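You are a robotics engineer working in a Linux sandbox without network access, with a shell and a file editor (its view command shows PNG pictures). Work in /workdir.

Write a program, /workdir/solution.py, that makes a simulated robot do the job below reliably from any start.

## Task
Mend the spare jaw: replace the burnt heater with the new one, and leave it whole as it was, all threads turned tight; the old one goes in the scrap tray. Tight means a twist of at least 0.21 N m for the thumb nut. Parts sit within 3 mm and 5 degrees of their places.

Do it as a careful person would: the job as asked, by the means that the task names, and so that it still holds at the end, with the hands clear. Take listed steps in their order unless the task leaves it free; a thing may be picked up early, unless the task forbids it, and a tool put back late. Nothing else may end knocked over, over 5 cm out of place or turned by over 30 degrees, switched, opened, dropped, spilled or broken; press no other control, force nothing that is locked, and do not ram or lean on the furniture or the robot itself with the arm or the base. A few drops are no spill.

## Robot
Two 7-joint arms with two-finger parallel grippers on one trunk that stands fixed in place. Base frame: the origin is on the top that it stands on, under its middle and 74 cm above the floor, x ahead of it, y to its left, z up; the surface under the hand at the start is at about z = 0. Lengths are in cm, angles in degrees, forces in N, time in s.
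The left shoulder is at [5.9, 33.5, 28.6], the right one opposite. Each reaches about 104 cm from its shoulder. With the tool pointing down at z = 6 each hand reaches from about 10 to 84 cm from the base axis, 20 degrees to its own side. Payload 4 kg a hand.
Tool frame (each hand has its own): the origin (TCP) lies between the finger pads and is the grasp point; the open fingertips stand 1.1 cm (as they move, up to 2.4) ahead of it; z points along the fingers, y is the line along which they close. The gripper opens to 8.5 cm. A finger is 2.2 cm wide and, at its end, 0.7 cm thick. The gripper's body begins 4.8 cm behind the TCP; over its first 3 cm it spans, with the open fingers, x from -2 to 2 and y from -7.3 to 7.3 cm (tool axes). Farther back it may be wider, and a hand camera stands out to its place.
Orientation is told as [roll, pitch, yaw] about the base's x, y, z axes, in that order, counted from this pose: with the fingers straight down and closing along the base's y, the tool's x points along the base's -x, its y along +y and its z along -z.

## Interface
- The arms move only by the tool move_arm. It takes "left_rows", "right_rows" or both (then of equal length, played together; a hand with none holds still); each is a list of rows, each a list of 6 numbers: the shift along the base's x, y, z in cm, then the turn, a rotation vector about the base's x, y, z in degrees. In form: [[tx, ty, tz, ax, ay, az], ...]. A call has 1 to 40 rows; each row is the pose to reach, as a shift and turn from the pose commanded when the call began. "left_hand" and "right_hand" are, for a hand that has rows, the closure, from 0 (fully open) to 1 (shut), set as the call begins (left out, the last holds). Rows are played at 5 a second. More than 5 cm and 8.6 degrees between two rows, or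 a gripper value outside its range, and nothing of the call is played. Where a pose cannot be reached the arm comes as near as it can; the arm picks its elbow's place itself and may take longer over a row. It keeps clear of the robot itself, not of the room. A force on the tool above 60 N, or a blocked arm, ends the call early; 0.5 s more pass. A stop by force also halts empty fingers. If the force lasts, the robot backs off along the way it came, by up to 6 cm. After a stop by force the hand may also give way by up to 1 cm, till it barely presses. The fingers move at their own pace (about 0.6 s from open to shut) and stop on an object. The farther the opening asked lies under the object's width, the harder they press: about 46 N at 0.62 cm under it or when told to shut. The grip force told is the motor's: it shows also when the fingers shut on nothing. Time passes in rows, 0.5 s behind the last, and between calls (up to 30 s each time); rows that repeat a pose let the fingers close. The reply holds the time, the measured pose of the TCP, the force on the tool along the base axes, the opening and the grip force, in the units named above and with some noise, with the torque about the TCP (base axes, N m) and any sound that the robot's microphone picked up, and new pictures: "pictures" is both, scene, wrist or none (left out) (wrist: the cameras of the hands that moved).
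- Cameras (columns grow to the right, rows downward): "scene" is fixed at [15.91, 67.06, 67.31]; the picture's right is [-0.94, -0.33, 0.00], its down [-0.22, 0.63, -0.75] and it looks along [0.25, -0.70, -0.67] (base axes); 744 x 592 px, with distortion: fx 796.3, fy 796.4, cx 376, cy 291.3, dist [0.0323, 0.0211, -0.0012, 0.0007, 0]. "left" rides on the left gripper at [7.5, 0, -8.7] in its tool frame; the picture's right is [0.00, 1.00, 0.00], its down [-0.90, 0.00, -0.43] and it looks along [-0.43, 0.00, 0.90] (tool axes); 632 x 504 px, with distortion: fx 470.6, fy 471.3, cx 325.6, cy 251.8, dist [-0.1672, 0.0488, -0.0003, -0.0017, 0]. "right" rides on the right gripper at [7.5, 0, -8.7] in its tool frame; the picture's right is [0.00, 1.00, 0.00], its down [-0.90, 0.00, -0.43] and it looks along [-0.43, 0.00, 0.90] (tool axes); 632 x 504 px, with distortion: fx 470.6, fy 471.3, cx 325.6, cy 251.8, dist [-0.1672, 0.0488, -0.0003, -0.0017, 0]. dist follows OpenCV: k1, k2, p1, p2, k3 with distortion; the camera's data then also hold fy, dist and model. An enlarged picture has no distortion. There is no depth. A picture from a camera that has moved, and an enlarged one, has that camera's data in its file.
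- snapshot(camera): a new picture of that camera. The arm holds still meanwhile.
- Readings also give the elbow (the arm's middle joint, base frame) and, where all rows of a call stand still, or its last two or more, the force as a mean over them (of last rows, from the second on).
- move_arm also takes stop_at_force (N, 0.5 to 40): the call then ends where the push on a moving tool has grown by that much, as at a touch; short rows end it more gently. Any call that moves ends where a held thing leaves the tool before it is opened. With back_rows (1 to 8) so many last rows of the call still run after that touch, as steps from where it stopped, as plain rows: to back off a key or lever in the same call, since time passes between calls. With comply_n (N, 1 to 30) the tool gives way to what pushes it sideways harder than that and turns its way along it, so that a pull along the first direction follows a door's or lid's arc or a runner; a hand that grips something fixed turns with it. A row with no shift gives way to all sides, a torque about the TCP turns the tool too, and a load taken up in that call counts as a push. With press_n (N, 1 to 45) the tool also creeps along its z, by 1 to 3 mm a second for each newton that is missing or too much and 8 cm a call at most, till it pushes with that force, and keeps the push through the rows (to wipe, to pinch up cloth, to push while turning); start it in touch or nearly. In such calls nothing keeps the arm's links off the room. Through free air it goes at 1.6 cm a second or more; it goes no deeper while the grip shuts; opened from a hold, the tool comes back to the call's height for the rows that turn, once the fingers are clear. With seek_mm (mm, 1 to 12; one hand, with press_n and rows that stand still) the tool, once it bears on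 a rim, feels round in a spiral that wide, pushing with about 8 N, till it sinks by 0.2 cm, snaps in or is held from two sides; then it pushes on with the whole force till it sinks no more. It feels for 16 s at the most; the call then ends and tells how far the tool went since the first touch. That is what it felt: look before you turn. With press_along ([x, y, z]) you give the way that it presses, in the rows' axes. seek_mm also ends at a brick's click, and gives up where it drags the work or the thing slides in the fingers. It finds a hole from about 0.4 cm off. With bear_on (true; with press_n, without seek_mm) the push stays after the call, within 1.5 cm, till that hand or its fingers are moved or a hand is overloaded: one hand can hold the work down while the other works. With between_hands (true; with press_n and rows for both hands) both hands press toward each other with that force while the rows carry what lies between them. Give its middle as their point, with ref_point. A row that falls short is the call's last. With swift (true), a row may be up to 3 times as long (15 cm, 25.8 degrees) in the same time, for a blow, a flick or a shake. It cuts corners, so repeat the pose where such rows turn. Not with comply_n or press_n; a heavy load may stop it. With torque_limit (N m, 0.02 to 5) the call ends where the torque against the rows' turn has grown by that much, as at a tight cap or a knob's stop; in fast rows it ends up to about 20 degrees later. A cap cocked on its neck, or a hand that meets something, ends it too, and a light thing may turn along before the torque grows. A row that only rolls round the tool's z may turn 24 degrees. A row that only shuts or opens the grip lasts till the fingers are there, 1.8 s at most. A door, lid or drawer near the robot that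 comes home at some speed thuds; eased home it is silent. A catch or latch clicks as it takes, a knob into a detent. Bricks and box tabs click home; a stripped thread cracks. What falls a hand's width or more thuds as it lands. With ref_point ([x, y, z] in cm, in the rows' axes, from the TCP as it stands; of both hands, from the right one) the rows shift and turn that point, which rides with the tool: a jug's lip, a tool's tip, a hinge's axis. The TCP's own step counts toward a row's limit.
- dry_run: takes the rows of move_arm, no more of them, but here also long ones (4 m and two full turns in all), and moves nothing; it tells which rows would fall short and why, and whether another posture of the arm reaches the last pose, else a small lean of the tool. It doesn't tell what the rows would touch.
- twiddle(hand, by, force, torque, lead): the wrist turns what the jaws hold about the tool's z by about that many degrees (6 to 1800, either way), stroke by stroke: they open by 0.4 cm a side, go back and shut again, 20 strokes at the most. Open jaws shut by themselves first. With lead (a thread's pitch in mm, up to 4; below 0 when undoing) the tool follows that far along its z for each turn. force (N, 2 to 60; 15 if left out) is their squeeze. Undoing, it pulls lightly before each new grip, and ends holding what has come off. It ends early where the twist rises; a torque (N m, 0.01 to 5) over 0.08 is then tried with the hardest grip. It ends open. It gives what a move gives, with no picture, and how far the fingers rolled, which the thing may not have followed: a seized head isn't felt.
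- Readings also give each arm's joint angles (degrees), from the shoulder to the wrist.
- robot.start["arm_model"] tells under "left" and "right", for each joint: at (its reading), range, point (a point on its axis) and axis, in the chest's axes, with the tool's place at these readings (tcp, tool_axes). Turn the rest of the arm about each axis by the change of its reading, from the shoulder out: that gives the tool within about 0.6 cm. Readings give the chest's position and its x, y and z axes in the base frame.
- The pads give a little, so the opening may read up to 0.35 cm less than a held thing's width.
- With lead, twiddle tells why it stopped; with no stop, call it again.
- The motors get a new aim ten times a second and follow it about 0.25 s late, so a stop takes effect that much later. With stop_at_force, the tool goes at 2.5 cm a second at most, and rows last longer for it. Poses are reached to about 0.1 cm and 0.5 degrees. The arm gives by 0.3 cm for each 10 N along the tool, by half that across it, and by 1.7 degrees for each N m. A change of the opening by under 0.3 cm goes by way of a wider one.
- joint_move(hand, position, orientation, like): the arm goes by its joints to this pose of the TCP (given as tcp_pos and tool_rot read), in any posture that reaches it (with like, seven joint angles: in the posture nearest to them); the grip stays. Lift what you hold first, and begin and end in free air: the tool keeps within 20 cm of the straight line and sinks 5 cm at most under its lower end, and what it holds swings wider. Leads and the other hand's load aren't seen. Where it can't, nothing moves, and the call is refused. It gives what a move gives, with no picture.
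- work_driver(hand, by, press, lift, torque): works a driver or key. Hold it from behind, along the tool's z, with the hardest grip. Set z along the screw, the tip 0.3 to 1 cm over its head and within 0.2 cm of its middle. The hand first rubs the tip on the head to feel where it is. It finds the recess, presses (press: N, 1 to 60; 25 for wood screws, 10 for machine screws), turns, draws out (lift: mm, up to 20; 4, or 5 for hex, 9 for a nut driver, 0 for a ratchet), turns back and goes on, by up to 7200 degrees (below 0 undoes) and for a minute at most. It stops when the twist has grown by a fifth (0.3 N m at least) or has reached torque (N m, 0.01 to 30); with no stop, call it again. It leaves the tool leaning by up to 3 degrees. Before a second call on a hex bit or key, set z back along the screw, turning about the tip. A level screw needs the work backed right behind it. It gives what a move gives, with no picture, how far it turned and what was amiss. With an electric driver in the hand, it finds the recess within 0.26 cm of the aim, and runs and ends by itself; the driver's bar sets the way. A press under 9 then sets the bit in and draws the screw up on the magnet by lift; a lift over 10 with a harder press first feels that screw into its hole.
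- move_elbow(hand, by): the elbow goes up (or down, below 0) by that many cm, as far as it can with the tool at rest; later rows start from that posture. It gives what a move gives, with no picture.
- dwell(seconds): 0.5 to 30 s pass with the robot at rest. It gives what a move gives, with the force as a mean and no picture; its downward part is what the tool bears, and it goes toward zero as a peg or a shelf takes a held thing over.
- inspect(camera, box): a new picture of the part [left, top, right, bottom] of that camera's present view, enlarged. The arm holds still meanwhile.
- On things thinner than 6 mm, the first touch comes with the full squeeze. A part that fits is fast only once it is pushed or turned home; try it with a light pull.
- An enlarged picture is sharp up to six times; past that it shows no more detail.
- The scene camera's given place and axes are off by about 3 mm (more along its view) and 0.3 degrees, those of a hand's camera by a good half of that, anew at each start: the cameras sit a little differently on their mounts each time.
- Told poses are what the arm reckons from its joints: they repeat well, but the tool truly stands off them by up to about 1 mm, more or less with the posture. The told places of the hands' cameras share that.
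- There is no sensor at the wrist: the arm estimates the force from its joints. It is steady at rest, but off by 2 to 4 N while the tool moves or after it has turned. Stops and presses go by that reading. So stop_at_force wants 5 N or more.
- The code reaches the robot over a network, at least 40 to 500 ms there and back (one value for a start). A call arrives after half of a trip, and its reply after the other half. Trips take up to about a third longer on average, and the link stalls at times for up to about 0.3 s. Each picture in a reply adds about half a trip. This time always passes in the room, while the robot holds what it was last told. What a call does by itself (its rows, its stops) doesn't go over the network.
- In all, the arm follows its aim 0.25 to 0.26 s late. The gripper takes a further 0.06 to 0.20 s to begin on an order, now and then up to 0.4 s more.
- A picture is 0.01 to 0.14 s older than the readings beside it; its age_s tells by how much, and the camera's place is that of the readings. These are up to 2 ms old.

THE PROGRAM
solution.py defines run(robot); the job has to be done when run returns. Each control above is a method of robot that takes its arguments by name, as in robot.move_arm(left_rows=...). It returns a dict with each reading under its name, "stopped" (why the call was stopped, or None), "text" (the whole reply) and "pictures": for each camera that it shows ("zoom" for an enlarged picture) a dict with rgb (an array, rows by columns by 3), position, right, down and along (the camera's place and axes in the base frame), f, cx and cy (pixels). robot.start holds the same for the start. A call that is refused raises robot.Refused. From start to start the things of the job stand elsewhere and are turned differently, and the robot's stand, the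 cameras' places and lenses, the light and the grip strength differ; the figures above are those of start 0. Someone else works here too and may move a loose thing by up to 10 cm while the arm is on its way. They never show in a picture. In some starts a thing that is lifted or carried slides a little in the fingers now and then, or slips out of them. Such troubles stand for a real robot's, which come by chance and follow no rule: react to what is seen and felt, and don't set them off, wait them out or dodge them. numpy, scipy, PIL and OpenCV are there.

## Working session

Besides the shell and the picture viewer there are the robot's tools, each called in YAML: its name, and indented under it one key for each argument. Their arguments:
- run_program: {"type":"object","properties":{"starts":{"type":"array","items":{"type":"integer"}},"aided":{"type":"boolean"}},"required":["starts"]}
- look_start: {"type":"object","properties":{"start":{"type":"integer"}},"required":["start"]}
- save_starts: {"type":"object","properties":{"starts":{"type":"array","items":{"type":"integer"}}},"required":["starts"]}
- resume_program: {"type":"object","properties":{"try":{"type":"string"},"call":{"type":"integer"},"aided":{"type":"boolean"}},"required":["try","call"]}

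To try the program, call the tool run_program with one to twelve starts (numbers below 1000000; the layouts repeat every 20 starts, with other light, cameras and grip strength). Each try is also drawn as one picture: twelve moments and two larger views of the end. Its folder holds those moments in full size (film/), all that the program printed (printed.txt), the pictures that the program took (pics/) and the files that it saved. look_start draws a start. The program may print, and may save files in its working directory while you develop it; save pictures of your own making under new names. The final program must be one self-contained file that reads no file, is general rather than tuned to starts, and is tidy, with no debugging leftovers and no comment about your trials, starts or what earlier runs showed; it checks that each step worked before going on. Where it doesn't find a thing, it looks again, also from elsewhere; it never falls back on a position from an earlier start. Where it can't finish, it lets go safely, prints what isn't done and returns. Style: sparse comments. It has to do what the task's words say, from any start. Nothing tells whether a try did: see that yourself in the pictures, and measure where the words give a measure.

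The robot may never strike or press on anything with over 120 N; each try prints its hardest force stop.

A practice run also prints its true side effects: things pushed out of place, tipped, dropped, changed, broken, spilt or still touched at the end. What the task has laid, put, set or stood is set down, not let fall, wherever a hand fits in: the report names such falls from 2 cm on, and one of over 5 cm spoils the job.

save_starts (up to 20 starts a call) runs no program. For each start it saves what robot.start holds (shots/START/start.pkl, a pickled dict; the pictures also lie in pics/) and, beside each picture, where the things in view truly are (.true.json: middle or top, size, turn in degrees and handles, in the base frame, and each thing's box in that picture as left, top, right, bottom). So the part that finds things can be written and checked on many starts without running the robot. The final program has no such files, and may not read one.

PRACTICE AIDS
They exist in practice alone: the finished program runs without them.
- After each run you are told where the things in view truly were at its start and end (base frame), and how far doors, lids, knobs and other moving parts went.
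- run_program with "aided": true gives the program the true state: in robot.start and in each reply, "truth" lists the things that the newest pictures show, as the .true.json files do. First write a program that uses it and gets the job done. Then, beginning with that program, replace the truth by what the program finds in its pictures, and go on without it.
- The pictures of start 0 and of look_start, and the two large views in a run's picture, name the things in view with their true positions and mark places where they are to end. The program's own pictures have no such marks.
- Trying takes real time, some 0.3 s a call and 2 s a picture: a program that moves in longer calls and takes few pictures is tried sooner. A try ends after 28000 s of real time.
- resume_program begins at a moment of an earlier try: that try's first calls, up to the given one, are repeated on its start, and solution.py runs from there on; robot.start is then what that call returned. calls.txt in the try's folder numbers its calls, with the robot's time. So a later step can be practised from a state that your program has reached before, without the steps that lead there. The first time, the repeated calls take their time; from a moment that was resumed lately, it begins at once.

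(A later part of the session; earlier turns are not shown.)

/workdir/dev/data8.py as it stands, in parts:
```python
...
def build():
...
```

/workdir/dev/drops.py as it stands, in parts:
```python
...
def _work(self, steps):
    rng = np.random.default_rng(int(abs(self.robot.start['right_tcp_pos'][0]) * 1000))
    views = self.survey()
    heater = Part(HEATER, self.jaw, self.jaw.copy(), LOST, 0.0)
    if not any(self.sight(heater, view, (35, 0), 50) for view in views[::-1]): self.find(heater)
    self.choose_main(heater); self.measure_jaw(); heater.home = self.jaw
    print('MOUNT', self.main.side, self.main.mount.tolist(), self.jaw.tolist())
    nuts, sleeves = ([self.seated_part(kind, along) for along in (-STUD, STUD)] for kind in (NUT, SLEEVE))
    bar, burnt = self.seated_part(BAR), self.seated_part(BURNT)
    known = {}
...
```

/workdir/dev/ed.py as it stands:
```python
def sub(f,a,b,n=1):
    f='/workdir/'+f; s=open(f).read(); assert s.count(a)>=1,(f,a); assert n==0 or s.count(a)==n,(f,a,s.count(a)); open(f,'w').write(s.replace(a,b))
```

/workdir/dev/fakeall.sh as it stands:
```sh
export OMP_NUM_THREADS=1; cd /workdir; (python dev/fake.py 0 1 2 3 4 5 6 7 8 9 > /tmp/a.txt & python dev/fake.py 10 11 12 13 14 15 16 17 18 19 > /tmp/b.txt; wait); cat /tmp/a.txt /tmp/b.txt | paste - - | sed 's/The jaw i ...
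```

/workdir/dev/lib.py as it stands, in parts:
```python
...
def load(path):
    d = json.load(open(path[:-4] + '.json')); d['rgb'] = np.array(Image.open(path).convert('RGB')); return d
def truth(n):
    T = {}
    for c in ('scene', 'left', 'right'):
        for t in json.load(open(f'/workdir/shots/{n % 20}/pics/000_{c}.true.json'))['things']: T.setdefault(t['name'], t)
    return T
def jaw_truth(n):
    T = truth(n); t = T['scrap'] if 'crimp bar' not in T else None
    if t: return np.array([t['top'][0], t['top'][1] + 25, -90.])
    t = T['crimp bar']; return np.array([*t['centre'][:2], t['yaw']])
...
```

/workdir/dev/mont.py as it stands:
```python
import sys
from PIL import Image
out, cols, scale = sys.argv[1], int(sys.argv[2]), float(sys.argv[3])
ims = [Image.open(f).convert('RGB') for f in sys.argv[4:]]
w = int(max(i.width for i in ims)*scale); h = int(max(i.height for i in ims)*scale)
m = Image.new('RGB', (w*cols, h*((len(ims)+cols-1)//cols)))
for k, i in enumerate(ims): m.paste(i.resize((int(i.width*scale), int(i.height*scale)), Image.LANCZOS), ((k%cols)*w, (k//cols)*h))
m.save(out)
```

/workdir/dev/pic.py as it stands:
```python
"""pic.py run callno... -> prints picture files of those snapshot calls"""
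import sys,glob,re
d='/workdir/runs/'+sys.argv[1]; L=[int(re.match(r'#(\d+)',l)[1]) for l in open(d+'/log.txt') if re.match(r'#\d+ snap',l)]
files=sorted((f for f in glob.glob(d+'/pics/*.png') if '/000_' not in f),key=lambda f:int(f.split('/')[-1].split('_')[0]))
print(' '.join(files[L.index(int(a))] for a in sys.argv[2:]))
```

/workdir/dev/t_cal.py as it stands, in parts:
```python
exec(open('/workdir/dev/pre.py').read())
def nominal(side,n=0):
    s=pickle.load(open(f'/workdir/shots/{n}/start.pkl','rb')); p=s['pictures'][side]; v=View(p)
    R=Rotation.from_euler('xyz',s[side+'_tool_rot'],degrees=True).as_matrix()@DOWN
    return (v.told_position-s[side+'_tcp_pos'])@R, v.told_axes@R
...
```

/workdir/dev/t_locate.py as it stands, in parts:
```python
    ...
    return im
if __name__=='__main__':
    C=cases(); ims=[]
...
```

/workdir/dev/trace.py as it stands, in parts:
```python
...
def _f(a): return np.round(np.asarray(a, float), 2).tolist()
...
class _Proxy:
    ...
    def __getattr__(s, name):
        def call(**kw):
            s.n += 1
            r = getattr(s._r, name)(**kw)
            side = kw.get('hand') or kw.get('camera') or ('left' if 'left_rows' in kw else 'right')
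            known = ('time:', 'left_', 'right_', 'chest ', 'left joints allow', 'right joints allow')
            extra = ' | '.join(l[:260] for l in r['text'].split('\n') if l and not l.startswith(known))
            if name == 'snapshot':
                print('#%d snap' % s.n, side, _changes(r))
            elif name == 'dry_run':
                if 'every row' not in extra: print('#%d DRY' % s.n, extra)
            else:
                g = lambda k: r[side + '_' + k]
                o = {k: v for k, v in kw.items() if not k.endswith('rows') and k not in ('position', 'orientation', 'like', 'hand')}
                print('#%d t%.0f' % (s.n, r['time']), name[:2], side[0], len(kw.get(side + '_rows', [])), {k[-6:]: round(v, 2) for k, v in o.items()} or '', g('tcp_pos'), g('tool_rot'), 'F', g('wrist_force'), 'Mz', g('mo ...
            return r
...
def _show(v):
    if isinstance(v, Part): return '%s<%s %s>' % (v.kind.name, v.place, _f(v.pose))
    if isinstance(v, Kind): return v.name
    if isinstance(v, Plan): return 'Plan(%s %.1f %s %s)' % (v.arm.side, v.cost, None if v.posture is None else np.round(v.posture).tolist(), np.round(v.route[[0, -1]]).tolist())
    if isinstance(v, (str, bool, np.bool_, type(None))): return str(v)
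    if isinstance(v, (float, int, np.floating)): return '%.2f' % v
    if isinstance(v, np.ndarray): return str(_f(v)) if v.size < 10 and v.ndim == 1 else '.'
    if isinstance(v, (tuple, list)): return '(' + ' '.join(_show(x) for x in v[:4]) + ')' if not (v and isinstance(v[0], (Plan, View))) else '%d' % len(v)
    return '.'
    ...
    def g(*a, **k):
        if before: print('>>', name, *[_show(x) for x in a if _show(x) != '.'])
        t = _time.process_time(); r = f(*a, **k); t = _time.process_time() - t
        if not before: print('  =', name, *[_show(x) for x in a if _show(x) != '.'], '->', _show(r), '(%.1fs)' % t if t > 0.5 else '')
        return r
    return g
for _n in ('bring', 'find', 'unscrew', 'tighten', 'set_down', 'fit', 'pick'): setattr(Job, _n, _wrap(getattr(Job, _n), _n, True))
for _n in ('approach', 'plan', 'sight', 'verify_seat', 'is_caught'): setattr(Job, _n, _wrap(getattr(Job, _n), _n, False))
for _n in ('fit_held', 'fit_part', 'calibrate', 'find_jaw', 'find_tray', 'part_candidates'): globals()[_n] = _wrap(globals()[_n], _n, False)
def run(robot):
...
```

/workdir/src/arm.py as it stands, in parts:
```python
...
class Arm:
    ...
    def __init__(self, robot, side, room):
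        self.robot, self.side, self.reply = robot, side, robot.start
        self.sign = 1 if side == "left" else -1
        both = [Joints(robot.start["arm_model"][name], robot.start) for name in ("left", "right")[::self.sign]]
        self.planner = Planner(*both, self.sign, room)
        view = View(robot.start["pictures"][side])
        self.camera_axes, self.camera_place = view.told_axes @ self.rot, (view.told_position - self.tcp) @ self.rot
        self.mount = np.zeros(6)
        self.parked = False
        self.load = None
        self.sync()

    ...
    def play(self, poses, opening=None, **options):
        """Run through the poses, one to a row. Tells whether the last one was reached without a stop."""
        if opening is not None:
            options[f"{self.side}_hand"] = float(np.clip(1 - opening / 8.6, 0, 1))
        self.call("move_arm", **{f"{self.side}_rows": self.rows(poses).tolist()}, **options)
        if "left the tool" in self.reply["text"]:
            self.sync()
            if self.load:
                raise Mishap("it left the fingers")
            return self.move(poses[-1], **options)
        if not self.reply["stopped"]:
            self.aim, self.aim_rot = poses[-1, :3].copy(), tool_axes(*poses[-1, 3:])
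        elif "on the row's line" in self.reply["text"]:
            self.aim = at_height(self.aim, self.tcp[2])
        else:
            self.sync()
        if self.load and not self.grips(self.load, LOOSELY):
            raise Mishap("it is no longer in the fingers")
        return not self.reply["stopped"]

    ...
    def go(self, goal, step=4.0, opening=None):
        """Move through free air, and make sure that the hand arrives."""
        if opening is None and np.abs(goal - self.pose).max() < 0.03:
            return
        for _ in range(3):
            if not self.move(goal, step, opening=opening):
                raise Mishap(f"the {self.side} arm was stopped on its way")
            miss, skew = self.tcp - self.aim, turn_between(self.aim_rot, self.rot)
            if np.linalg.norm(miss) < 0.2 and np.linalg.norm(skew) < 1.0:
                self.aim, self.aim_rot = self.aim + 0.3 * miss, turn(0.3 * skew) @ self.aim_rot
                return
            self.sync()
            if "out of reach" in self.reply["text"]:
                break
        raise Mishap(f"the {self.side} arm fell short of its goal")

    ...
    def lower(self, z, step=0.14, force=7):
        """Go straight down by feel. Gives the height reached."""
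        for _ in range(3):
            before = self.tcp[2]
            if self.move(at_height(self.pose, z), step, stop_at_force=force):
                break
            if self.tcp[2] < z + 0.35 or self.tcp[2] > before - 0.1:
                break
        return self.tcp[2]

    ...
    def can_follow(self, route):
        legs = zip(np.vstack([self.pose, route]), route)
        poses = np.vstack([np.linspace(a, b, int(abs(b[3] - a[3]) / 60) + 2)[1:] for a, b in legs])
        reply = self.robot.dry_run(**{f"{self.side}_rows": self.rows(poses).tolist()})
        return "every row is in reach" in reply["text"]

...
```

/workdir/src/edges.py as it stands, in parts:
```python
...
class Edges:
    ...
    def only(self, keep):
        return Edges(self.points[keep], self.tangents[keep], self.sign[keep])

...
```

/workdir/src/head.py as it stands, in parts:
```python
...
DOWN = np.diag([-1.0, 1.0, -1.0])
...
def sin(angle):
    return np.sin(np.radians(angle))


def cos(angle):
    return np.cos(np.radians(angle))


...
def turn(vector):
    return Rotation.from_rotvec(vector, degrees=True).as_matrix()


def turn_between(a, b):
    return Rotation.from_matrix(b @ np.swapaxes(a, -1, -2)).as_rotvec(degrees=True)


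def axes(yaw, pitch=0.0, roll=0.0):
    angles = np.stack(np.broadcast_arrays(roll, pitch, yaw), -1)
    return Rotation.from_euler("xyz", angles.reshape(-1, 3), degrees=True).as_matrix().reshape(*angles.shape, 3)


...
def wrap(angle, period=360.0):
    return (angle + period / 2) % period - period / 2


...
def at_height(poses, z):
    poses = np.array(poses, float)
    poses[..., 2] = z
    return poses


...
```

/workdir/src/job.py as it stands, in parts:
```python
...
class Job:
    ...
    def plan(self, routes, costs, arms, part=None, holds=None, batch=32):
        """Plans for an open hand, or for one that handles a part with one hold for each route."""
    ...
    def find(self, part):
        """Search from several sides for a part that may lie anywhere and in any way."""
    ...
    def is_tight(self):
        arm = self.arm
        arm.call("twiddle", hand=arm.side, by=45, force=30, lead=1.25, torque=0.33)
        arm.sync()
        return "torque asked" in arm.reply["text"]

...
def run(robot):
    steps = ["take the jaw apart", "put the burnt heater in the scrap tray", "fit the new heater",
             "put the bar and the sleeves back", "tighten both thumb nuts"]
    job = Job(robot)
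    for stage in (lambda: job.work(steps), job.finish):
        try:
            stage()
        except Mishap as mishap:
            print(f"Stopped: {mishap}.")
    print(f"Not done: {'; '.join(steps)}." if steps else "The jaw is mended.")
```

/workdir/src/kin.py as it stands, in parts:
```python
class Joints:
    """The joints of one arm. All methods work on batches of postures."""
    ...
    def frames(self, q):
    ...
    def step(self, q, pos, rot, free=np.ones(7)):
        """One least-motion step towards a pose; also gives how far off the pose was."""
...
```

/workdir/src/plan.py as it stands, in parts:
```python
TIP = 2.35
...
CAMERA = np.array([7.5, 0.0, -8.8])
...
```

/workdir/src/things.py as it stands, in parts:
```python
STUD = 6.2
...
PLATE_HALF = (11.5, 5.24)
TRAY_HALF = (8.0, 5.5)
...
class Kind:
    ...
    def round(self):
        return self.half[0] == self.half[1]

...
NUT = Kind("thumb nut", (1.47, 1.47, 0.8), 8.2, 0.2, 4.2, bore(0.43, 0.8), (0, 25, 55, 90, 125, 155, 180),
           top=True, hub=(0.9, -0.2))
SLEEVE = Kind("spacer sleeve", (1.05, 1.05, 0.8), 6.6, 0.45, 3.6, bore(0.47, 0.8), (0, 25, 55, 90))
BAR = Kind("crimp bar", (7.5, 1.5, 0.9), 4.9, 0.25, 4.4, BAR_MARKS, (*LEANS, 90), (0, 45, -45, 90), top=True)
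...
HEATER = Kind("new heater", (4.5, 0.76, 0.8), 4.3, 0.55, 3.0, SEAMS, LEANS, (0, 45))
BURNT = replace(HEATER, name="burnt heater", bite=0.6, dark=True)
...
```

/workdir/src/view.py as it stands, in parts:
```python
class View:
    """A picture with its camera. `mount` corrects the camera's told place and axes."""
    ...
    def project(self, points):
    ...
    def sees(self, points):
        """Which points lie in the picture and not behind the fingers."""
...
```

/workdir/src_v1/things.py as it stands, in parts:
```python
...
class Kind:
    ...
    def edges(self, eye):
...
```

```bash
cd /workdir && cat > build.sh <<'E'
#!/bin/sh
# build.sh [extra files]: join src into solution.py
cd /workdir && python - "$@" <<'P'
import sys, ast
names = [f'src/{n}.py' for n in 'head kin view edges things find room plan arm job'.split()] + sys.argv[1:]
s = '\n\n\n'.join(open(n).read().strip('\n') for n in names) + '\n'
ast.parse(s); open('solution.py', 'w').write(s); print(s.count('\n'), 'lines')
P
E
cat > dev/pre.py <<'E'
exec('\n'.join(open('/workdir/'+f).read() for f in ('src/head.py','src/kin.py','src/view.py','src/edges.py','src/things.py','src/find.py','src/room.py','src/plan.py','src/arm.py','src/job.py','dev/lib.py')))
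import time
E
cat > dev/fake.py <<'E'
"""Crude stand-in robot: checks logic and planning only.
usage: fake.py N[,x,y,yaw][:part index,nth carry,x,y,z,yaw,pitch,roll (jaw frame)] ..."""
exec(open('/workdir/dev/pre.py').read())
HEAT={9:(24,24,60),10:(14.5,24.7,120)}
class Fake:
    class Refused(Exception): pass
    def __init__(s,n,heater=None,drop=None):
        s.start=pickle.load(open(f'/workdir/shots/{n}/start.pkl','rb')); s.t=0; T=truth(n); s.J=jaw_truth(n)
        s.ch={a:Joints(s.start['arm_model'][a],s.start) for a in ('left','right')}
        s.q={a:np.array([s.start[a+'_joint angles']],float) for a in s.ch}; s.w={a:8.5 for a in s.ch}; s.cmd={a:s.fk(a) for a in s.ch}
        h=heater or HEAT.get(n) or (*T['new heater']['centre'][:2],T['new heater']['yaw'])
        ax=axes(s.J[2])[:,0]; s.tray=s.J+25*ax; s.leaf=T['leaflet']
        s.P=[dict(k=k,c=at_height(s.J+ax*a,k.seat),R=axes(s.J[2]),th=12 if k is NUT else 0,n=0) for k,a in ((NUT,-STUD),(NUT,STUD),(SLEEVE,-STUD),(SLEEVE,STUD),(BAR,0),(BURNT,0))]
        s.P+=[dict(k=HEATER,c=at_height(h,.8),R=axes(h[2]),th=0,n=0)]
        s.held=None; s.swings=0; s.drop=drop; s.falls=[]
    def fk(s,a): P,_,R=s.ch[a].frames(s.q[a]); return P[0,7],R[0]
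    def low(s,h):
        z=np.abs(h['R'][2]); k=h['k']
        return h['c'][2]-(np.hypot(*z[:2])*k.half[0]+z[2]*k.half[2] if k.round else z@k.half)
    def floor(s,h):
        ax=axes(s.J[2]); L=np.abs((h['c']-s.J)@ax)[:2]; k=h['k']
        return (8.1 if k is NUT else k.seat-k.half[2]) if (L<[8,2]).all() else .5 if (np.abs((h['c']-s.tray)@ax)[:2]<[8,5]).all() else 0
    def reply(s,text='',stopped=None,dz=0):
        r=dict(time=s.t,text=text,stopped=stopped)
        for a in s.ch:
            p,R=s.fk(a); r.update({a+'_tcp_pos':(p+[0,0,dz]).round(2).tolist(),a+'_tool_rot':Rotation.from_matrix(R@DOWN).as_euler('xyz',degrees=True).round(1).tolist(),a+'_joint angles':s.q[a][0].round(1).tolist(),a+'_grip_width':s.w[a],a+'_wrist_force':0,a+'_gripper_force':40*(s.w[a]<1 or s.held is not None),a+'_moment':[0,0,0]})
        return r
    def follow(s,a,rows,q):
        p,R=s.cmd[a]; bad=False; c=s.ch[a]
        for r in rows:
            for i in range(6): q,e=c.step(q,(p+r[:3])[None],(turn(r[3:])@R)[None]); q=np.clip(q,*c.limits.T)
            bad|=e[0]>.2
        return q,bad,(p+r[:3],turn(r[3:])@R)
    def dry_run(s,**k):
        a='left' if 'left_rows' in k else 'right'; assert len(k[a+'_rows'])<=40
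        rows=np.vstack([np.zeros(6),k[a+'_rows']]); fine=[]
        for u,v in zip(rows,rows[1:]):
            for f in np.linspace(0,1,7)[1:]: fine.append(u+f*(v-u))
        return dict(text='out of reach' if s.follow(a,fine,s.q[a])[1] else 'every row is in reach')
    def move_arm(s,**k):
        a='left' if 'left_rows' in k else 'right'; rows=np.array(k[a+'_rows']); assert 1<=len(rows)<=40
        for u,v in zip(np.vstack([np.zeros(6),rows]),rows):
            d=turn_between(turn(u[3:]),turn(v[3:])); assert np.linalg.norm((v-u)[:3])<=5 and (np.linalg.norm(d)<=8.6 or np.hypot(*d[:2])<.2 and abs(d[2])<24),(u,v)
        p,R=s.cmd[a]; tip=p+TIP*R[:,2]
        if a+'_hand' in k:
            w=8.6*(1-k[a+'_hand'])
            if w>1:
                if s.held and not s.held['th']: f=s.low(s.held)-s.floor(s.held); s.held['c'][2]-=f; s.falls.append(f)
                s.held=None; s.w[a]=w
            elif not s.held:
                c=[x for x in s.P if (np.abs((tip-x['c'])@x['R'])<np.array(x['k'].half)+.3).all()]
                s.held=max(c,key=lambda x:x['c'][2]) if c else None; s.w[a]=2*(np.abs(R[:,1]@s.held['R'])@s.held['k'].half if not s.held['k'].round else s.held['k'].half[1]) if c else 0
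                if c and not s.held['k'].round:
                    L=s.held['R'].T@R[:,1]; i=np.abs(L).argmax(); s.w[a]=2*s.held['k'].half[i]; s.held['R']=Rotation.align_vectors([R[:,1]],[s.held['R'][:,i]*np.sign(L[i])])[0].as_matrix()@s.held['R']
        s.q[a],bad,s.cmd[a]=s.follow(a,rows,s.q[a]); s.t+=len(rows)/5+.8; h=s.held; dz=0; stop=None
        if h:
            d=rows[-1]; spin=round(d[5]/176)
            if h['th']>0 or (h['k'] is NUT and spin<0 and 7.8<h['c'][2]<9.1):
                h['th']-=spin
                if h['th']>12: h['th']=12; stop='torque'
                if h['th']>0: h['c'][2]=8.2+(12-h['th'])*.061; dz=min(0,h['c'][2]-.6+TIP-s.cmd[a][0][2])
            else:
                h['c']=p+d[:3]+turn(d[3:])@(h['c']-p); h['R']=turn(d[3:])@h['R']
                if np.hypot(*d[:2])>3:
                    h['n']+=1
                    if s.drop and h is s.P[int(s.drop[0])] and h['n']==s.drop[1]:
                        h['c']=axes(s.J[2])@s.drop[2:5]+at_height(s.J,0); h['R']=axes(s.J[2]+s.drop[5],*s.drop[6:]); s.held=None; s.w[a]=0; s.cmd[a]=s.fk(a)
                        return s.reply('the held thing left the tool','left')
                f=s.floor(h)-s.low(h)
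                if f>0 and 'stop_at_force' in k:
                    s.q[a],_,s.cmd[a]=s.follow(a,np.array([[0,0,f,0,0,0]]),s.q[a]); h['c'][2]+=f; return s.reply("on the row's line",'force')
        return s.reply('out of reach' if bad else '',stop,dz)
    def twiddle(s,hand,**k): s.held=None; s.w[hand]=4.2; s.cmd[hand]=s.fk(hand); return s.reply('torque asked')
    def joint_move(s,hand,like,**k): s.q[hand]=np.array([like]); s.cmd[hand]=s.fk(hand); s.t+=4; s.swings+=1; return s.reply()
    def snapshot(s,camera):
        pic=dict(s.start['pictures'][camera])
        if camera!='scene':
            p,R=s.fk(camera); t=np.radians(25.45); A=np.array([[0,1,0],[-np.cos(t),0,-np.sin(t)],[-np.sin(t),0,np.cos(t)]])@R.T
            pic.update(position=p+R@CAMERA,right=A[0],down=A[1],along=A[2])
        v=View(pic); im=np.zeros(v.rgb.shape,np.uint8)+100
        back=axes(s.J[2])[:,1]; g=np.mgrid[-14:100:4,-60:60:4].reshape(2,-1).T
        for c in g[g@back[:2]<(62 if back[0]>.5 else 42)]:
            Q=np.c_[c+np.array([[0,0],[4,0],[4,4],[0,4]]),np.zeros(4)]
            if (((Q-v.position)@v.axes[2])>8).all(): cv2.fillConvexPoly(im,v.project(Q).astype(np.int32),(80,110,90))
        def solid(Q):
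            if (((Q-v.position)@v.axes[2])>3).all(): cv2.fillConvexPoly(im,cv2.convexHull(v.project(Q).astype(np.int32)),(100,100,100))
        def box(p,h,t): solid(np.array(list(product((-h[0],h[0]),(-h[1],h[1]),(0,t))))@axes(p[2]).T+[p[0],p[1],0])
        box(s.J,PLATE_HALF,.8); box(s.J,(8.3,2.5),9); box(s.tray,TRAY_HALF,3); box((-2,0,0),(9,4),11); box((6,33,0),(5,5),25); box((6,-33,0),(5,5),25)
        for x in np.arange(-21,21,6): solid(np.array([(x+u,y,z) for u in (0,6) for y,z in ((-9.5,0),(9.5,0),(4,26.5))])@axes(s.J[2]).T+[*s.leaf['centre'][:2],0])
        for x in s.P:
            if x is not s.held: solid(np.array(list(product((-1,1),repeat=3)))*x['k'].half@x['R'].T+x['c'])
        pic['rgb']=im; return dict(text='',pictures={camera:pic})
def seen(v,p): return v.sees(np.array([[p[0],p[1],1.]]))[0]
def find_jaw(vs,*a): return F.J.copy()
def find_tray(vs,*a): return F.tray.copy() if any(seen(v,F.tray) for v in vs) else None
def calibrate(vs,j): return F.J.copy(),np.zeros(6),1
def fit_held(*a): return np.zeros(5),1
def fit_part(v,k,g,*a): return np.array(g,float),1
def part_candidates(v,k,c,r): return [(1,*x['c'][:2],np.degrees(np.arctan2(x['R'][1,0],x['R'][0,0]))) for x in F.P if x['k'] is k and x['c'][2]<1.6 and seen(v,x['c']) and np.linalg.norm(x['c'][:2]-c)<r]
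def locate(vs,k,c,r,gap):
    out=[]
    for x in F.P:
        if x['k'] is k and np.abs(x['c'][:2]-c).max()<r and len(vs)>1:
            R=x['R']
            if k.round: z=R[:,2]; e=[np.degrees(np.arctan2(z[1],z[0])),np.degrees(np.arccos(np.clip(z[2],-1,1))),0]
            else:
                e=Rotation.from_matrix(R).as_euler('xyz',degrees=True)[::-1]
                if abs(e[2])>135: e=[e[0]+180,180-e[1],wrap(e[2]+180)]
            out.append((np.r_[x['c'],e],.9))
    return out
import warnings; warnings.simplefilter('ignore')
exec(open('/workdir/dev/trace.py').read())
if __name__=='__main__':
  for arg in sys.argv[1:]:
    n,*d=arg.split(':'); n,*h=map(float,n.split(',')); n=int(n); F=Fake(n,h,list(map(float,d[0].split(','))) if d else None); os.makedirs(f'/tmp/fake/{arg}',exist_ok=True); os.chdir(f'/tmp/fake/{arg}')
    print(arg,end=' '); t=_time.process_time(); run(F); L=open('log.txt').read()
    ups=[round(x['R'][2,2],2) for x in F.P if x['k'].top]
    print('    sim %.0f cpu %.0f swings %d picks %d fall %.1f'%(F.t,_time.process_time()-t,F.swings,L.count('>> pick'),max(F.falls,default=0)),'UP' if min(ups)>.99 else ups,'costs',' '.join(a[0]+'%.0f'%float(b) for a,b in re.findall(r'approach .*Plan\((\w+) ([\d.]+)',L)[8:]),flush=True)
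E
python - <<'E'
exec(open('/workdir/dev/ed.py').read())
sub('dev/trace.py',"(v.kind.name, v.place, _f(v.pose))","(v.kind.name, v.place, None if v.pose is None else _f(v.pose))")
sub('dev/trace.py',"np.round(v.route[[0, -1]]).tolist())","np.round(v.route[:2][-1], 1).tolist())")
sub('dev/trace.py',"('bring', 'find', 'unscrew', 'tighten', 'set_down', 'fit', 'pick')","('bring', 'find', 'unscrew', 'tighten', 'set_down', 'fit', 'pick', 'close_on')")
sub('dev/trace.py',"'find_tray', 'part_candidates')","'find_tray', 'part_candidates', 'locate', 'settle')")
E
./build.sh; OMP_NUM_THREADS=1 python dev/fake.py 0; tail -5 /tmp/fake/0/log.txt | cut -c1-200
```

```text
1588 lines
0 The jaw is mended. | CPU 25 | []
    sim 768 cpu 24 swings 7 picks 12 fall 0.0 UP costs r15 r8 r16 r10 r9 r6 r13 r10 r13 r11 r11 r10 r7 r8 r3 r4 r3 r4 r2 r5 r2 r8 r6 r8 r5
#357 t762 mo r 1  [31.5, -11.2, 12.4] [-0.0, 0.0, 124.0] F 0 Mz 0 w 4.2 j [56, 20, 20, 123, -11, 39, -84] 
#358 t764 mo r 7  [31.5, -11.2, 38.0] [-0.0, 0.0, 124.0] F 0 Mz 0 w 4.2 j [62, 2, 23, 91, -1, 87, -95] 
#359 t768 jo r 0  [45.41, -32.88, 73.06] [65.0, 0.0, -90.0] F 0 Mz 0 w 4.2 j [0, -20, 0, 75, 0, 60, 90] 
The jaw is mended.
CPU 25
```

```bash
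cd /workdir && time sh dev/fakeall.sh; OMP_NUM_THREADS=1 python dev/fake.py 5,3.65,9.6,139 13,10.6,-5.1,157
```

```text
0 	    sim 768 cpu 28 swings 7 picks 12 fall 0.0 UP costs r15 r8 r16 r10 r9 r6 r13 r10 r13 r11 r11 r10 r7 r8 r3 r4 r3 r4 r2 r5 r2 r8 r6 r8 r5
1 	    sim 766 cpu 26 swings 7 picks 12 fall 0.0 UP costs r17 r9 r15 r9 r9 r7 r15 r10 r26 r18 r12 r11 r5 r4 r2 r5 r3 r3 r2 r6 r3 r9 r8 r9 r7
2 	    sim 762 cpu 26 swings 6 picks 12 fall 0.0 UP costs l17 l9 l14 l9 l11 l9 l12 l10 l18 l16 l4 l2 l2 l10 l3 l6 l4 l5 l3 l5 l3 l8 l5 l8 l4
3 	    sim 759 cpu 28 swings 6 picks 12 fall 0.0 UP costs r16 r9 r14 r8 r9 r7 r15 r10 r12 r10 r9 r8 r5 r10 r5 r8 r4 r5 r4 r5 r3 r8 r6 r9 r7
4 	    sim 774 cpu 29 swings 7 picks 12 fall 0.0 UP costs r12 r6 r14 r8 r9 r7 r12 r10 r16 r13 r14 r8 r9 r8 r4 r11 r7 r6 r4 r5 r4 r10 r8 r12 r9
5 	    sim 810 cpu 33 swings 10 picks 13 fall 0.0 UP costs l23 l13 l16 l10 l12 l8 l9 l8 l17 l14 l3 l2 l3 r36 r13 l39 l9 l4 l2 l8 l5 l4 l2 l14 l10 l10 l9
6 	    sim 763 cpu 26 swings 7 picks 12 fall 0.0 UP costs r17 r9 r16 r10 r11 r9 r10 r8 r13 r10 r13 r12 r7 r5 r2 r4 r2 r4 r2 r3 r2 r8 r5 r9 r6
7 	    sim 776 cpu 26 swings 7 picks 12 fall 0.0 UP costs r15 r8 r18 r13 r8 r6 r11 r9 r19 r14 r13 r11 r7 r7 r4 r9 r5 r4 r2 r6 r2 r8 r4 r11 r5
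8 	    sim 763 cpu 27 swings 7 picks 12 fall 0.0 UP costs r15 r8 r15 r9 r10 r8 r10 r8 r13 r11 r11 r10 r6 r6 r3 r8 r3 r4 r2 r6 r2 r7 r6 r9 r6
9 	    sim 768 cpu 27 swings 7 picks 12 fall 0.0 UP costs r15 r8 r15 r9 r9 r8 r14 r12 r17 r15 r11 r10 r6 r9 r3 r5 r4 r4 r2 r4 r2 r7 r6 r9 r5
10 	    sim 770 cpu 29 swings 6 picks 12 fall 0.0 UP costs r17 r10 r16 r11 r13 r11 r11 r9 r20 r17 r11 r5 r3 r38 r14 r8 r6 r7 r5 r5 r4 r9 r6 r13 r8
11 	    sim 774 cpu 26 swings 7 picks 12 fall 0.0 UP costs r16 r9 r16 r11 r10 r8 r10 r8 r19 r15 r14 r12 r7 r18 r4 r4 r3 r4 r2 r4 r2 r8 r6 r13 r9
12 	    sim 765 cpu 26 swings 7 picks 12 fall 0.0 UP costs r16 r9 r16 r10 r10 r8 r9 r7 r13 r10 r13 r12 r7 r4 r2 r4 r3 r4 r2 r3 r2 r8 r5 r9 r6
13 	    sim 786 cpu 33 swings 6 picks 13 fall 0.0 UP costs l16 l9 l21 l9 l14 l11 l16 l12 l18 l16 l5 l2 l2 l29 l15 l5 l3 l7 l5 l6 l3 l9 l2 l8 l6 l8 l5
14 	    sim 763 cpu 28 swings 6 picks 12 fall 0.0 UP costs r15 r8 r15 r10 r8 r6 r12 r10 r13 r11 r12 r7 r6 r7 r3 r4 r3 r4 r2 r4 r2 r7 r4 r8 r7
15 Not done: fit the new heater; put the bar and the sleeves back; tighten both thumb nuts. | CPU 193 | []	    sim 613 cpu 50 swings 7 picks 20 fall 0.0 UP costs l20 l13 l16 l9 l12 l10 l17 l12 l29 l21 l3 l1 l0 l36 l17 l2
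16 	    sim 765 cpu 26 swings 7 picks 12 fall 0.0 UP costs r15 r8 r15 r9 r8 r7 r14 r12 r15 r12 r11 r10 r7 r6 r2 r4 r3 r4 r2 r3 r2 r8 r5 r9 r6
17 	    sim 808 cpu 33 swings 10 picks 13 fall 0.0 UP costs l16 l9 l25 l12 l10 l8 l16 l14 l18 l16 l7 l5 l5 r29 r15 l25 l11 l8 l3 l4 l2 l10 l2 l9 l7 l8 l6
18 	    sim 807 cpu 29 swings 11 picks 13 fall 0.0 UP costs l17 l8 l14 l8 l13 l11 l11 l8 l23 l20 l3 l2 l2 r31 r16 l24 l4 l6 l3 l7 l3 l4 l2 l9 l8 l10 l8
19 	    sim 766 cpu 23 swings 7 picks 12 fall 0.0 UP costs r15 r8 r15 r9 r9 r8 r17 r12 r18 r16 r12 r10 r6 r7 r4 r10 r4 r5 r3 r4 r3 r7 r4 r8 r5
5,3.65,9.6,139 The jaw is mended. | CPU 24 | []
    sim 810 cpu 23 swings 10 picks 13 fall 0.0 UP costs l23 l13 l16 l10 l12 l8 l9 l8 l17 l14 l3 l2 l3 r36 r13 l39 l9 l4 l2 l8 l5 l4 l2 l14 l10 l10 l9
13,10.6,-5.1,157 Not done: fit the new heater; put the bar and the sleeves back; tighten both thumb nuts. | CPU 124 | ['new heater: no way to take it was found', 'new heater: no way to take it was found', 'new heater: no way to take it was found', 'new heater: no way to take it was found']
    sim 1738 cpu 100 swings 105 picks 20 fall 0.0 UP costs l16 l9 l23 l11 l16 l13 l14 l10 l20 l17 l4 l2 l2 l3 l5 l7 l2 l3 l7 l4 l7 l3 r12 r2 r7 r6 r3 r4 r2 r2 r5 r6 l14 l2 l4 l8 r12 r1 r3 r28 l19 l4 l2 l3 l7 l6 l4 r12 r2 r7 r6 r3 r4 r2 r2 r5 r6 l14 l2 l4 l8 r12 r1 r3 r28 l19 l4 l2 l3 l7 l6 l4 r12 r2 r7 r6 r3 r4 r2 r2 r5 r6 l14 l2 l4 l8 r12 r1 r3 r28 l19 l4 l2 l3 l7 l6 l4 r12 r2 r7 r6 r3 r4 r2 r2 r5 r6 l14 l2 l4 l8 r12 r1 r3 r28 l19 l4 l2 l3 l7 l6 l4 r12 r2 r7 r6 r3 r4 r2 r2 r5 r6 l14 l2 l4 l8 r12 r1 r3 r28 l19 l4 l2 l3 l7 l6 l4 r12 r2 r7 r6 r3 r4 r2 r2 r5 r6 l14 l2 l4 l8 r12 r1 r3 r28 l19 l4 l2 l3 l7 l6 l4 r12 r2 r7 r6 r3 r4 r2 r2 r5 r6 l14 l2 l4 l8 r12 r1 r3 r28 l19 l4 l2 l3 l7 l6 l4 r12 r2 r7 r6 r3 r4 r2 r2 r5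 r6 l14 l2 l4 l8 r12 r1 r3 r28 l19 l4 l2 l3 l7 l6 l4 r12 r2 r7 r6 r3 r4 r2 r2 r5 r6 l14 l2 l4 l8 r12 r1 r3 r28 l19 l4 l2 l3 l7 l6 l4 r12 r2 r7 r6 r3 r4 r2 r2 r5 r6 l14 l2 l4 l8 r12 r1 r3 r28 l19 l4 l2 l3 l7 l6 l4 r12 r2 r7 r6 r3 r4 r2 r2 r5 r6 l14 l2 l4 l8 r12 r1 r3 r28 l19 l4 l2 l3
real	5m28.908s
user	9m23.317s
sys	0m18.416s
```

```bash
cd /workdir && grep -n -A14 ">> bring new" /tmp/fake/15/log.txt | cut -c1-200; grep -v "^#" /tmp/fake/15/log.txt | tail -22 | cut -c1-200; echo; grep -A14 ">> bring new" /tmp/fake/13,10.6,-5.1,157/log.txt | cut -c1-200; grep -h "bring\|set_down" /tmp/fake/1/log.txt /tmp/fake/5/log.txt | grep -A1 "the bench$" | head -0; for n in 0 1 2 4 5 13; do echo $n $(grep ">> pick.*<on the bench" /tmp/fake/$n/log.txt | sed -E 's/>> pick (...).*bench \[([-0-9.]+), ([-0-9.]+), [0-9.]+, ([-0-9.]+).*/\1(\2,\3,\4)/'); done
```

```text
277:>> bring new heater<on the bench [13.2, 4.4, 0.8, 118.0, 0.0]> on the jaw
278->> pick new heater<on the bench [13.2, 4.4, 0.8, 118.0, 0.0]> on the jaw
279-  = plan [0.0, 0.0] (.) new heater<on the bench [13.2, 4.4, 0.8, 118.0, 0.0]> 4000.00 -> () 
280-  = approach () 3.00 -> None 
281-  = plan (. .) new heater<on the bench [13.2, 4.4, 0.8, 118.0, 0.0]> 4000.00 -> 76 
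282-  = plan (. .) new heater<on the bench [13.2, 4.4, 0.8, 118.0, 0.0]> -> 62 (0.6s)
283-#174 t396 mo l 9 {'t_hand': 0.65} [14.64, 1.68, 12.4] [0.0, -24.0, 118.0] F 0 Mz 0 w 2.9999999999999996 j [74, 34, 4, 103, -6, 67, -4] 
284-  = approach 62 3.00 -> Plan(left 36.3 None [14.6, 1.7, 2.8, 118.0, -24.0]) 
285-#175 snap left 
286-  = part_candidates new heater [13.2, 4.4] 12.00 -> ((1.00 13.20 4.40 118.00)) 
287-  = fit_part new heater [13.2, 4.4, 118.0] 0.80 -> ([13.2, 4.4, 118.0] 1.00) 
288-  = sight new heater<on the bench [13.2, 4.4, 0.8, 118.0, 0.0]> [13.2, 4.4] 12.00 -> True 
289-#176 t397 mo l 2  [14.65, 1.69, 6.99] [0.0, -24.0, 118.0] F 0 Mz 0 w 2.9999999999999996 j [74, 40, 4, 106, -7, 59, -3] 
290-#177 snap left 
291-  = part_candidates new heater [13.2, 4.4] 12.00 -> ((1.00 13.20 4.40 118.00)) 
  = approach () 3.00 -> None 
  = plan (. .) new heater<on the bench [33.0, 20.0, 0.8, 90.0, 0.0]> 4000.00 -> 101 
  = plan (. .) new heater<on the bench [33.0, 20.0, 0.8, 90.0, 0.0]> -> 65 (0.6s)
  = approach 65 3.00 -> Plan(left 27.7 None [33.0, 16.9, 2.8, 90.0, -24.0]) 
  = part_candidates new heater [33.0, 20.0] 12.00 -> ((1.00 33.00 20.00 90.00)) 
  = fit_part new heater [33.0, 20.0, 90.0] 0.80 -> ([33.0, 20.0, 90.0] 1.00) 
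  = sight new heater<on the bench [33.0, 20.0, 0.8, 90.0, 0.0]> [33.0, 20.0] 12.00 -> True 
  = part_candidates new heater [33.0, 20.0] 12.00 -> ((1.00 33.00 20.00 90.00)) 
  = fit_part new heater [33.0, 20.0, 90.0] 0.80 -> ([33.0, 20.0, 90.0] 1.00) 
  = sight new heater<on the bench [33.0, 20.0, 0.8, 90.0, 0.0]> [33.0, 20.0] 12.00 -> True 
>> close_on new heater<on the bench [33.0, 20.0, 0.8, 90.0, 0.0]> [33.0, 16.93, 2.79, 90.0, -24.0]
  = approach () -> None 
  = plan (.) new heater<in the hand [33.0, 20.0, 0.8, 90.0, 0.0]> -> 9 
  = approach 9 -> Plan(left 15.2 None [33.0, 16.9, 2.8, 90.0, -24.0]) 
>> set_down new heater<in the hand [33.0, 20.0, 0.8, 90.0, 0.0]> on the bench [33.0, 16.93, 2.79, 90.0, -24.0]
  = fit_held new heater [33.03, 20.0, 10.34] -> ([0.0, 0.0, 0.0, 0.0, 0.0] 1.00) 
  = part_candidates new heater [33.0, 20.0] 12.00 -> ((1.00 33.00 20.00 90.00)) 
  = fit_part new heater [33.0, 20.0, 90.0] 0.80 -> ([33.0, 20.0, 90.0] 1.00) 
  = sight new heater<on the bench [33.0, 20.0, 0.8, 90.0, 0.0]> [33.0, 20.0] 12.00 -> True 
Stopped: the new heater could not be put on the jaw.
Not done: fit the new heater; put the bar and the sleeves back; tighten both thumb nuts.
CPU 193

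>> bring new heater<on the bench [10.6, -5.1, 0.8, 157.0, 0.0]> on the jaw
>> pick new heater<on the bench [10.6, -5.1, 0.8, 157.0, 0.0]> on the jaw
  = plan [0.0, 0.0] (.) new heater<on the bench [10.6, -5.1, 0.8, 157.0, 0.0]> 4000.00 -> () 
  = approach () 3.00 -> None 
  = plan (. .) new heater<on the bench [10.6, -5.1, 0.8, 157.0, 0.0]> 4000.00 -> () 
  = approach () 3.00 -> None 
new heater: no way to take it was found
>> pick new heater<lost [10.6, -5.1, 0.8, 157.0, 0.0]> on the jaw
>> find new heater<lost [10.6, -5.1, 0.8, 157.0, 0.0]>
  = plan (. .) -> 33 
#171 t387 mo l 7 {'t_hand': 0.0} [10.6, -9.66, 22.36] [0.0, -0.0, 90.0] F 0 Mz 0 w 8.6 j [101, 22, 24, 97, -10, 63, 16] 
  = approach 33 8.60 -> Plan(left 2.7 None [10.6, -9.7, 22.4, 90.0, 0.0]) 
#172 snap left 
  = plan (. .) -> 58 
#174 t390 mo l 12 {'t_hand': 0.0} [15.16, -5.1, 22.36] [-0.0, -0.0, -180.0] F 0 Mz 0 w 8.6 j [111, 20, 46, 105, -16, 62, -59] 
0 new(27.7,23.2,152.0) cri(41.0,6.0,269.98) spa(31.0,12.0,210.0) spa(41.0,-18.0,270.0) thu(19.0,0.0,270.0) thu(43.0,-12.0,330.0)
1 new(18.2,18.8,85.0) cri(29.0,26.0,315.0) spa(25.0,22.0,210.0) spa(39.0,-18.0,150.0) thu(15.0,8.0,210.0) thu(17.0,2.0,210.0)
2 new(32.3,16.9,-34.0) cri(45.0,24.0,134.99) spa(41.0,18.0,90.0) spa(21.0,-16.0,90.0) thu(19.0,0.0,150.0) thu(19.0,-8.0,90.0)
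4 new(45.1,5.6,-19.0) cri(39.01,-16.0,314.98) spa(47.0,-14.0,300.0) spa(53.0,-18.0,300.0) thu(37.0,-4.0,300.0) thu(59.0,-14.0,300.0)
5 new(3.8,9.8,139.0) new(33.0,14.0,315.0) cri(11.0,-12.0,90.01) spa(31.0,2.0,30.0) spa(31.0,-14.0,30.0) thu(31.0,8.0,30.0) thu(31.0,-6.0,30.0)
13 new(12.2,3.1,156.0) new(15.0,-14.0,0.02) cri(41.0,24.0,135.02) spa(37.0,10.0,90.0) spa(37.0,-6.0,30.0) thu(37.0,16.0,210.0) thu(15.0,-8.0,150.0)
```

```bash
cd /workdir && grep -n "sight new\|no way" runs/014_start313/log.txt | head -8 | cut -c1-160; grep -n "snap" runs/014_start313/log.txt | sed -n 18,30p | cut -c1-150; F=$(ls runs/014_start313/pics/*.png | sort -t/ -k4 -n | sed -n '24,29p'); python dev/mont.py /tmp/m1.png 3 0.8 $F
```

```text
27:  = sight new heater<lost [26.32, 0.16, 270.03]> (35.00 0.00) 50.00 -> False (1.1s)
30:  = sight new heater<on the bench [12.11, 2.94, 335.78]> (35.00 0.00) 50.00 -> True (1.1s)
74:  = sight new heater<on the bench [12.23, 3.19, 155.89]> [12.11, 2.94] 12.00 -> True 
79:  = sight new heater<on the bench [11.14, -2.49, 157.57]> [12.23, 3.19] 12.00 -> True 
91:  = sight new heater<on the bench [10.64, -5.12, 157.37]> [11.14, -2.49] 19.00 -> True 
92:new heater: no way to take it was found
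103:  = sight new heater<on the bench [10.61, -5.11, 157.31]> [10.64, -5.12] 19.00 -> True 
104:new heater: no way to take it was found
160:#63 snap left 
172:#66 snap left 
184:#69 snap left Traceback (most recent call last):
  File "/workdir/dev/mont.py", line 5, in <module>
    w = int(max(i.width for i in ims)*scale); h = int(max(i.height for i in ims)*scale)
            ~~~^^^^^^^^^^^^^^^^^^^^^^
ValueError: max() iterable argument is empty
```

View /tmp/m1.png

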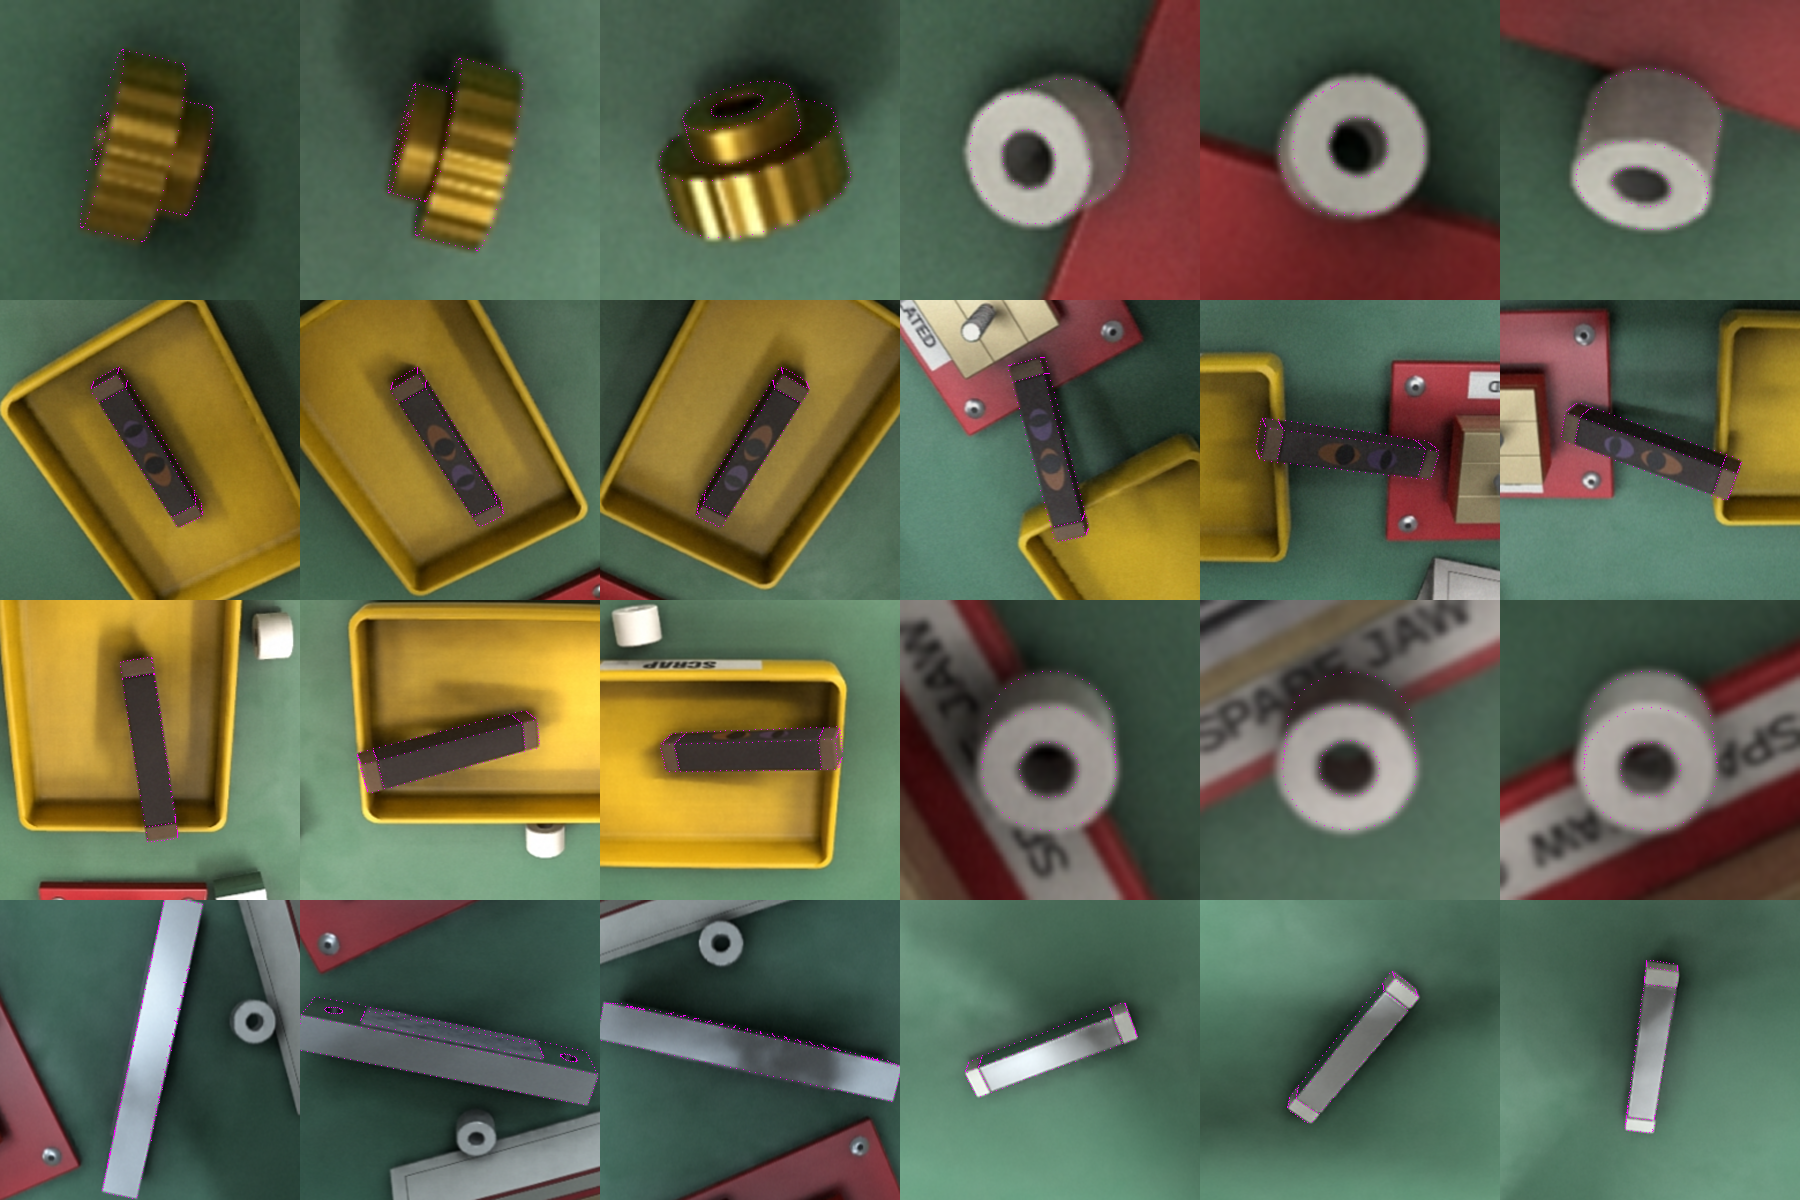

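```bash
cd /workdir && ls runs/014_start313/pics/*.png | wc -l; sed -n 70,104p runs/014_start313/log.txt | grep snap | cut -c1-60;  F=$(python dev/pic.py 014_start313 $(sed -n 70,104p runs/014_start313/log.txt | grep snap | sed -E 's/#([0-9]+).*/\1/')); python dev/mont.py /tmp/m1.png 2 1 $F
```

```text
23
#39 snap left 
#41 snap left TRUTH ('new he', [11.1, -2.6, 0.8], 158.0, 0)
#45 snap left TRUTH ('new he', [10.6, -5.2, 0.8], 157.0, 0)
#48 snap left 
```

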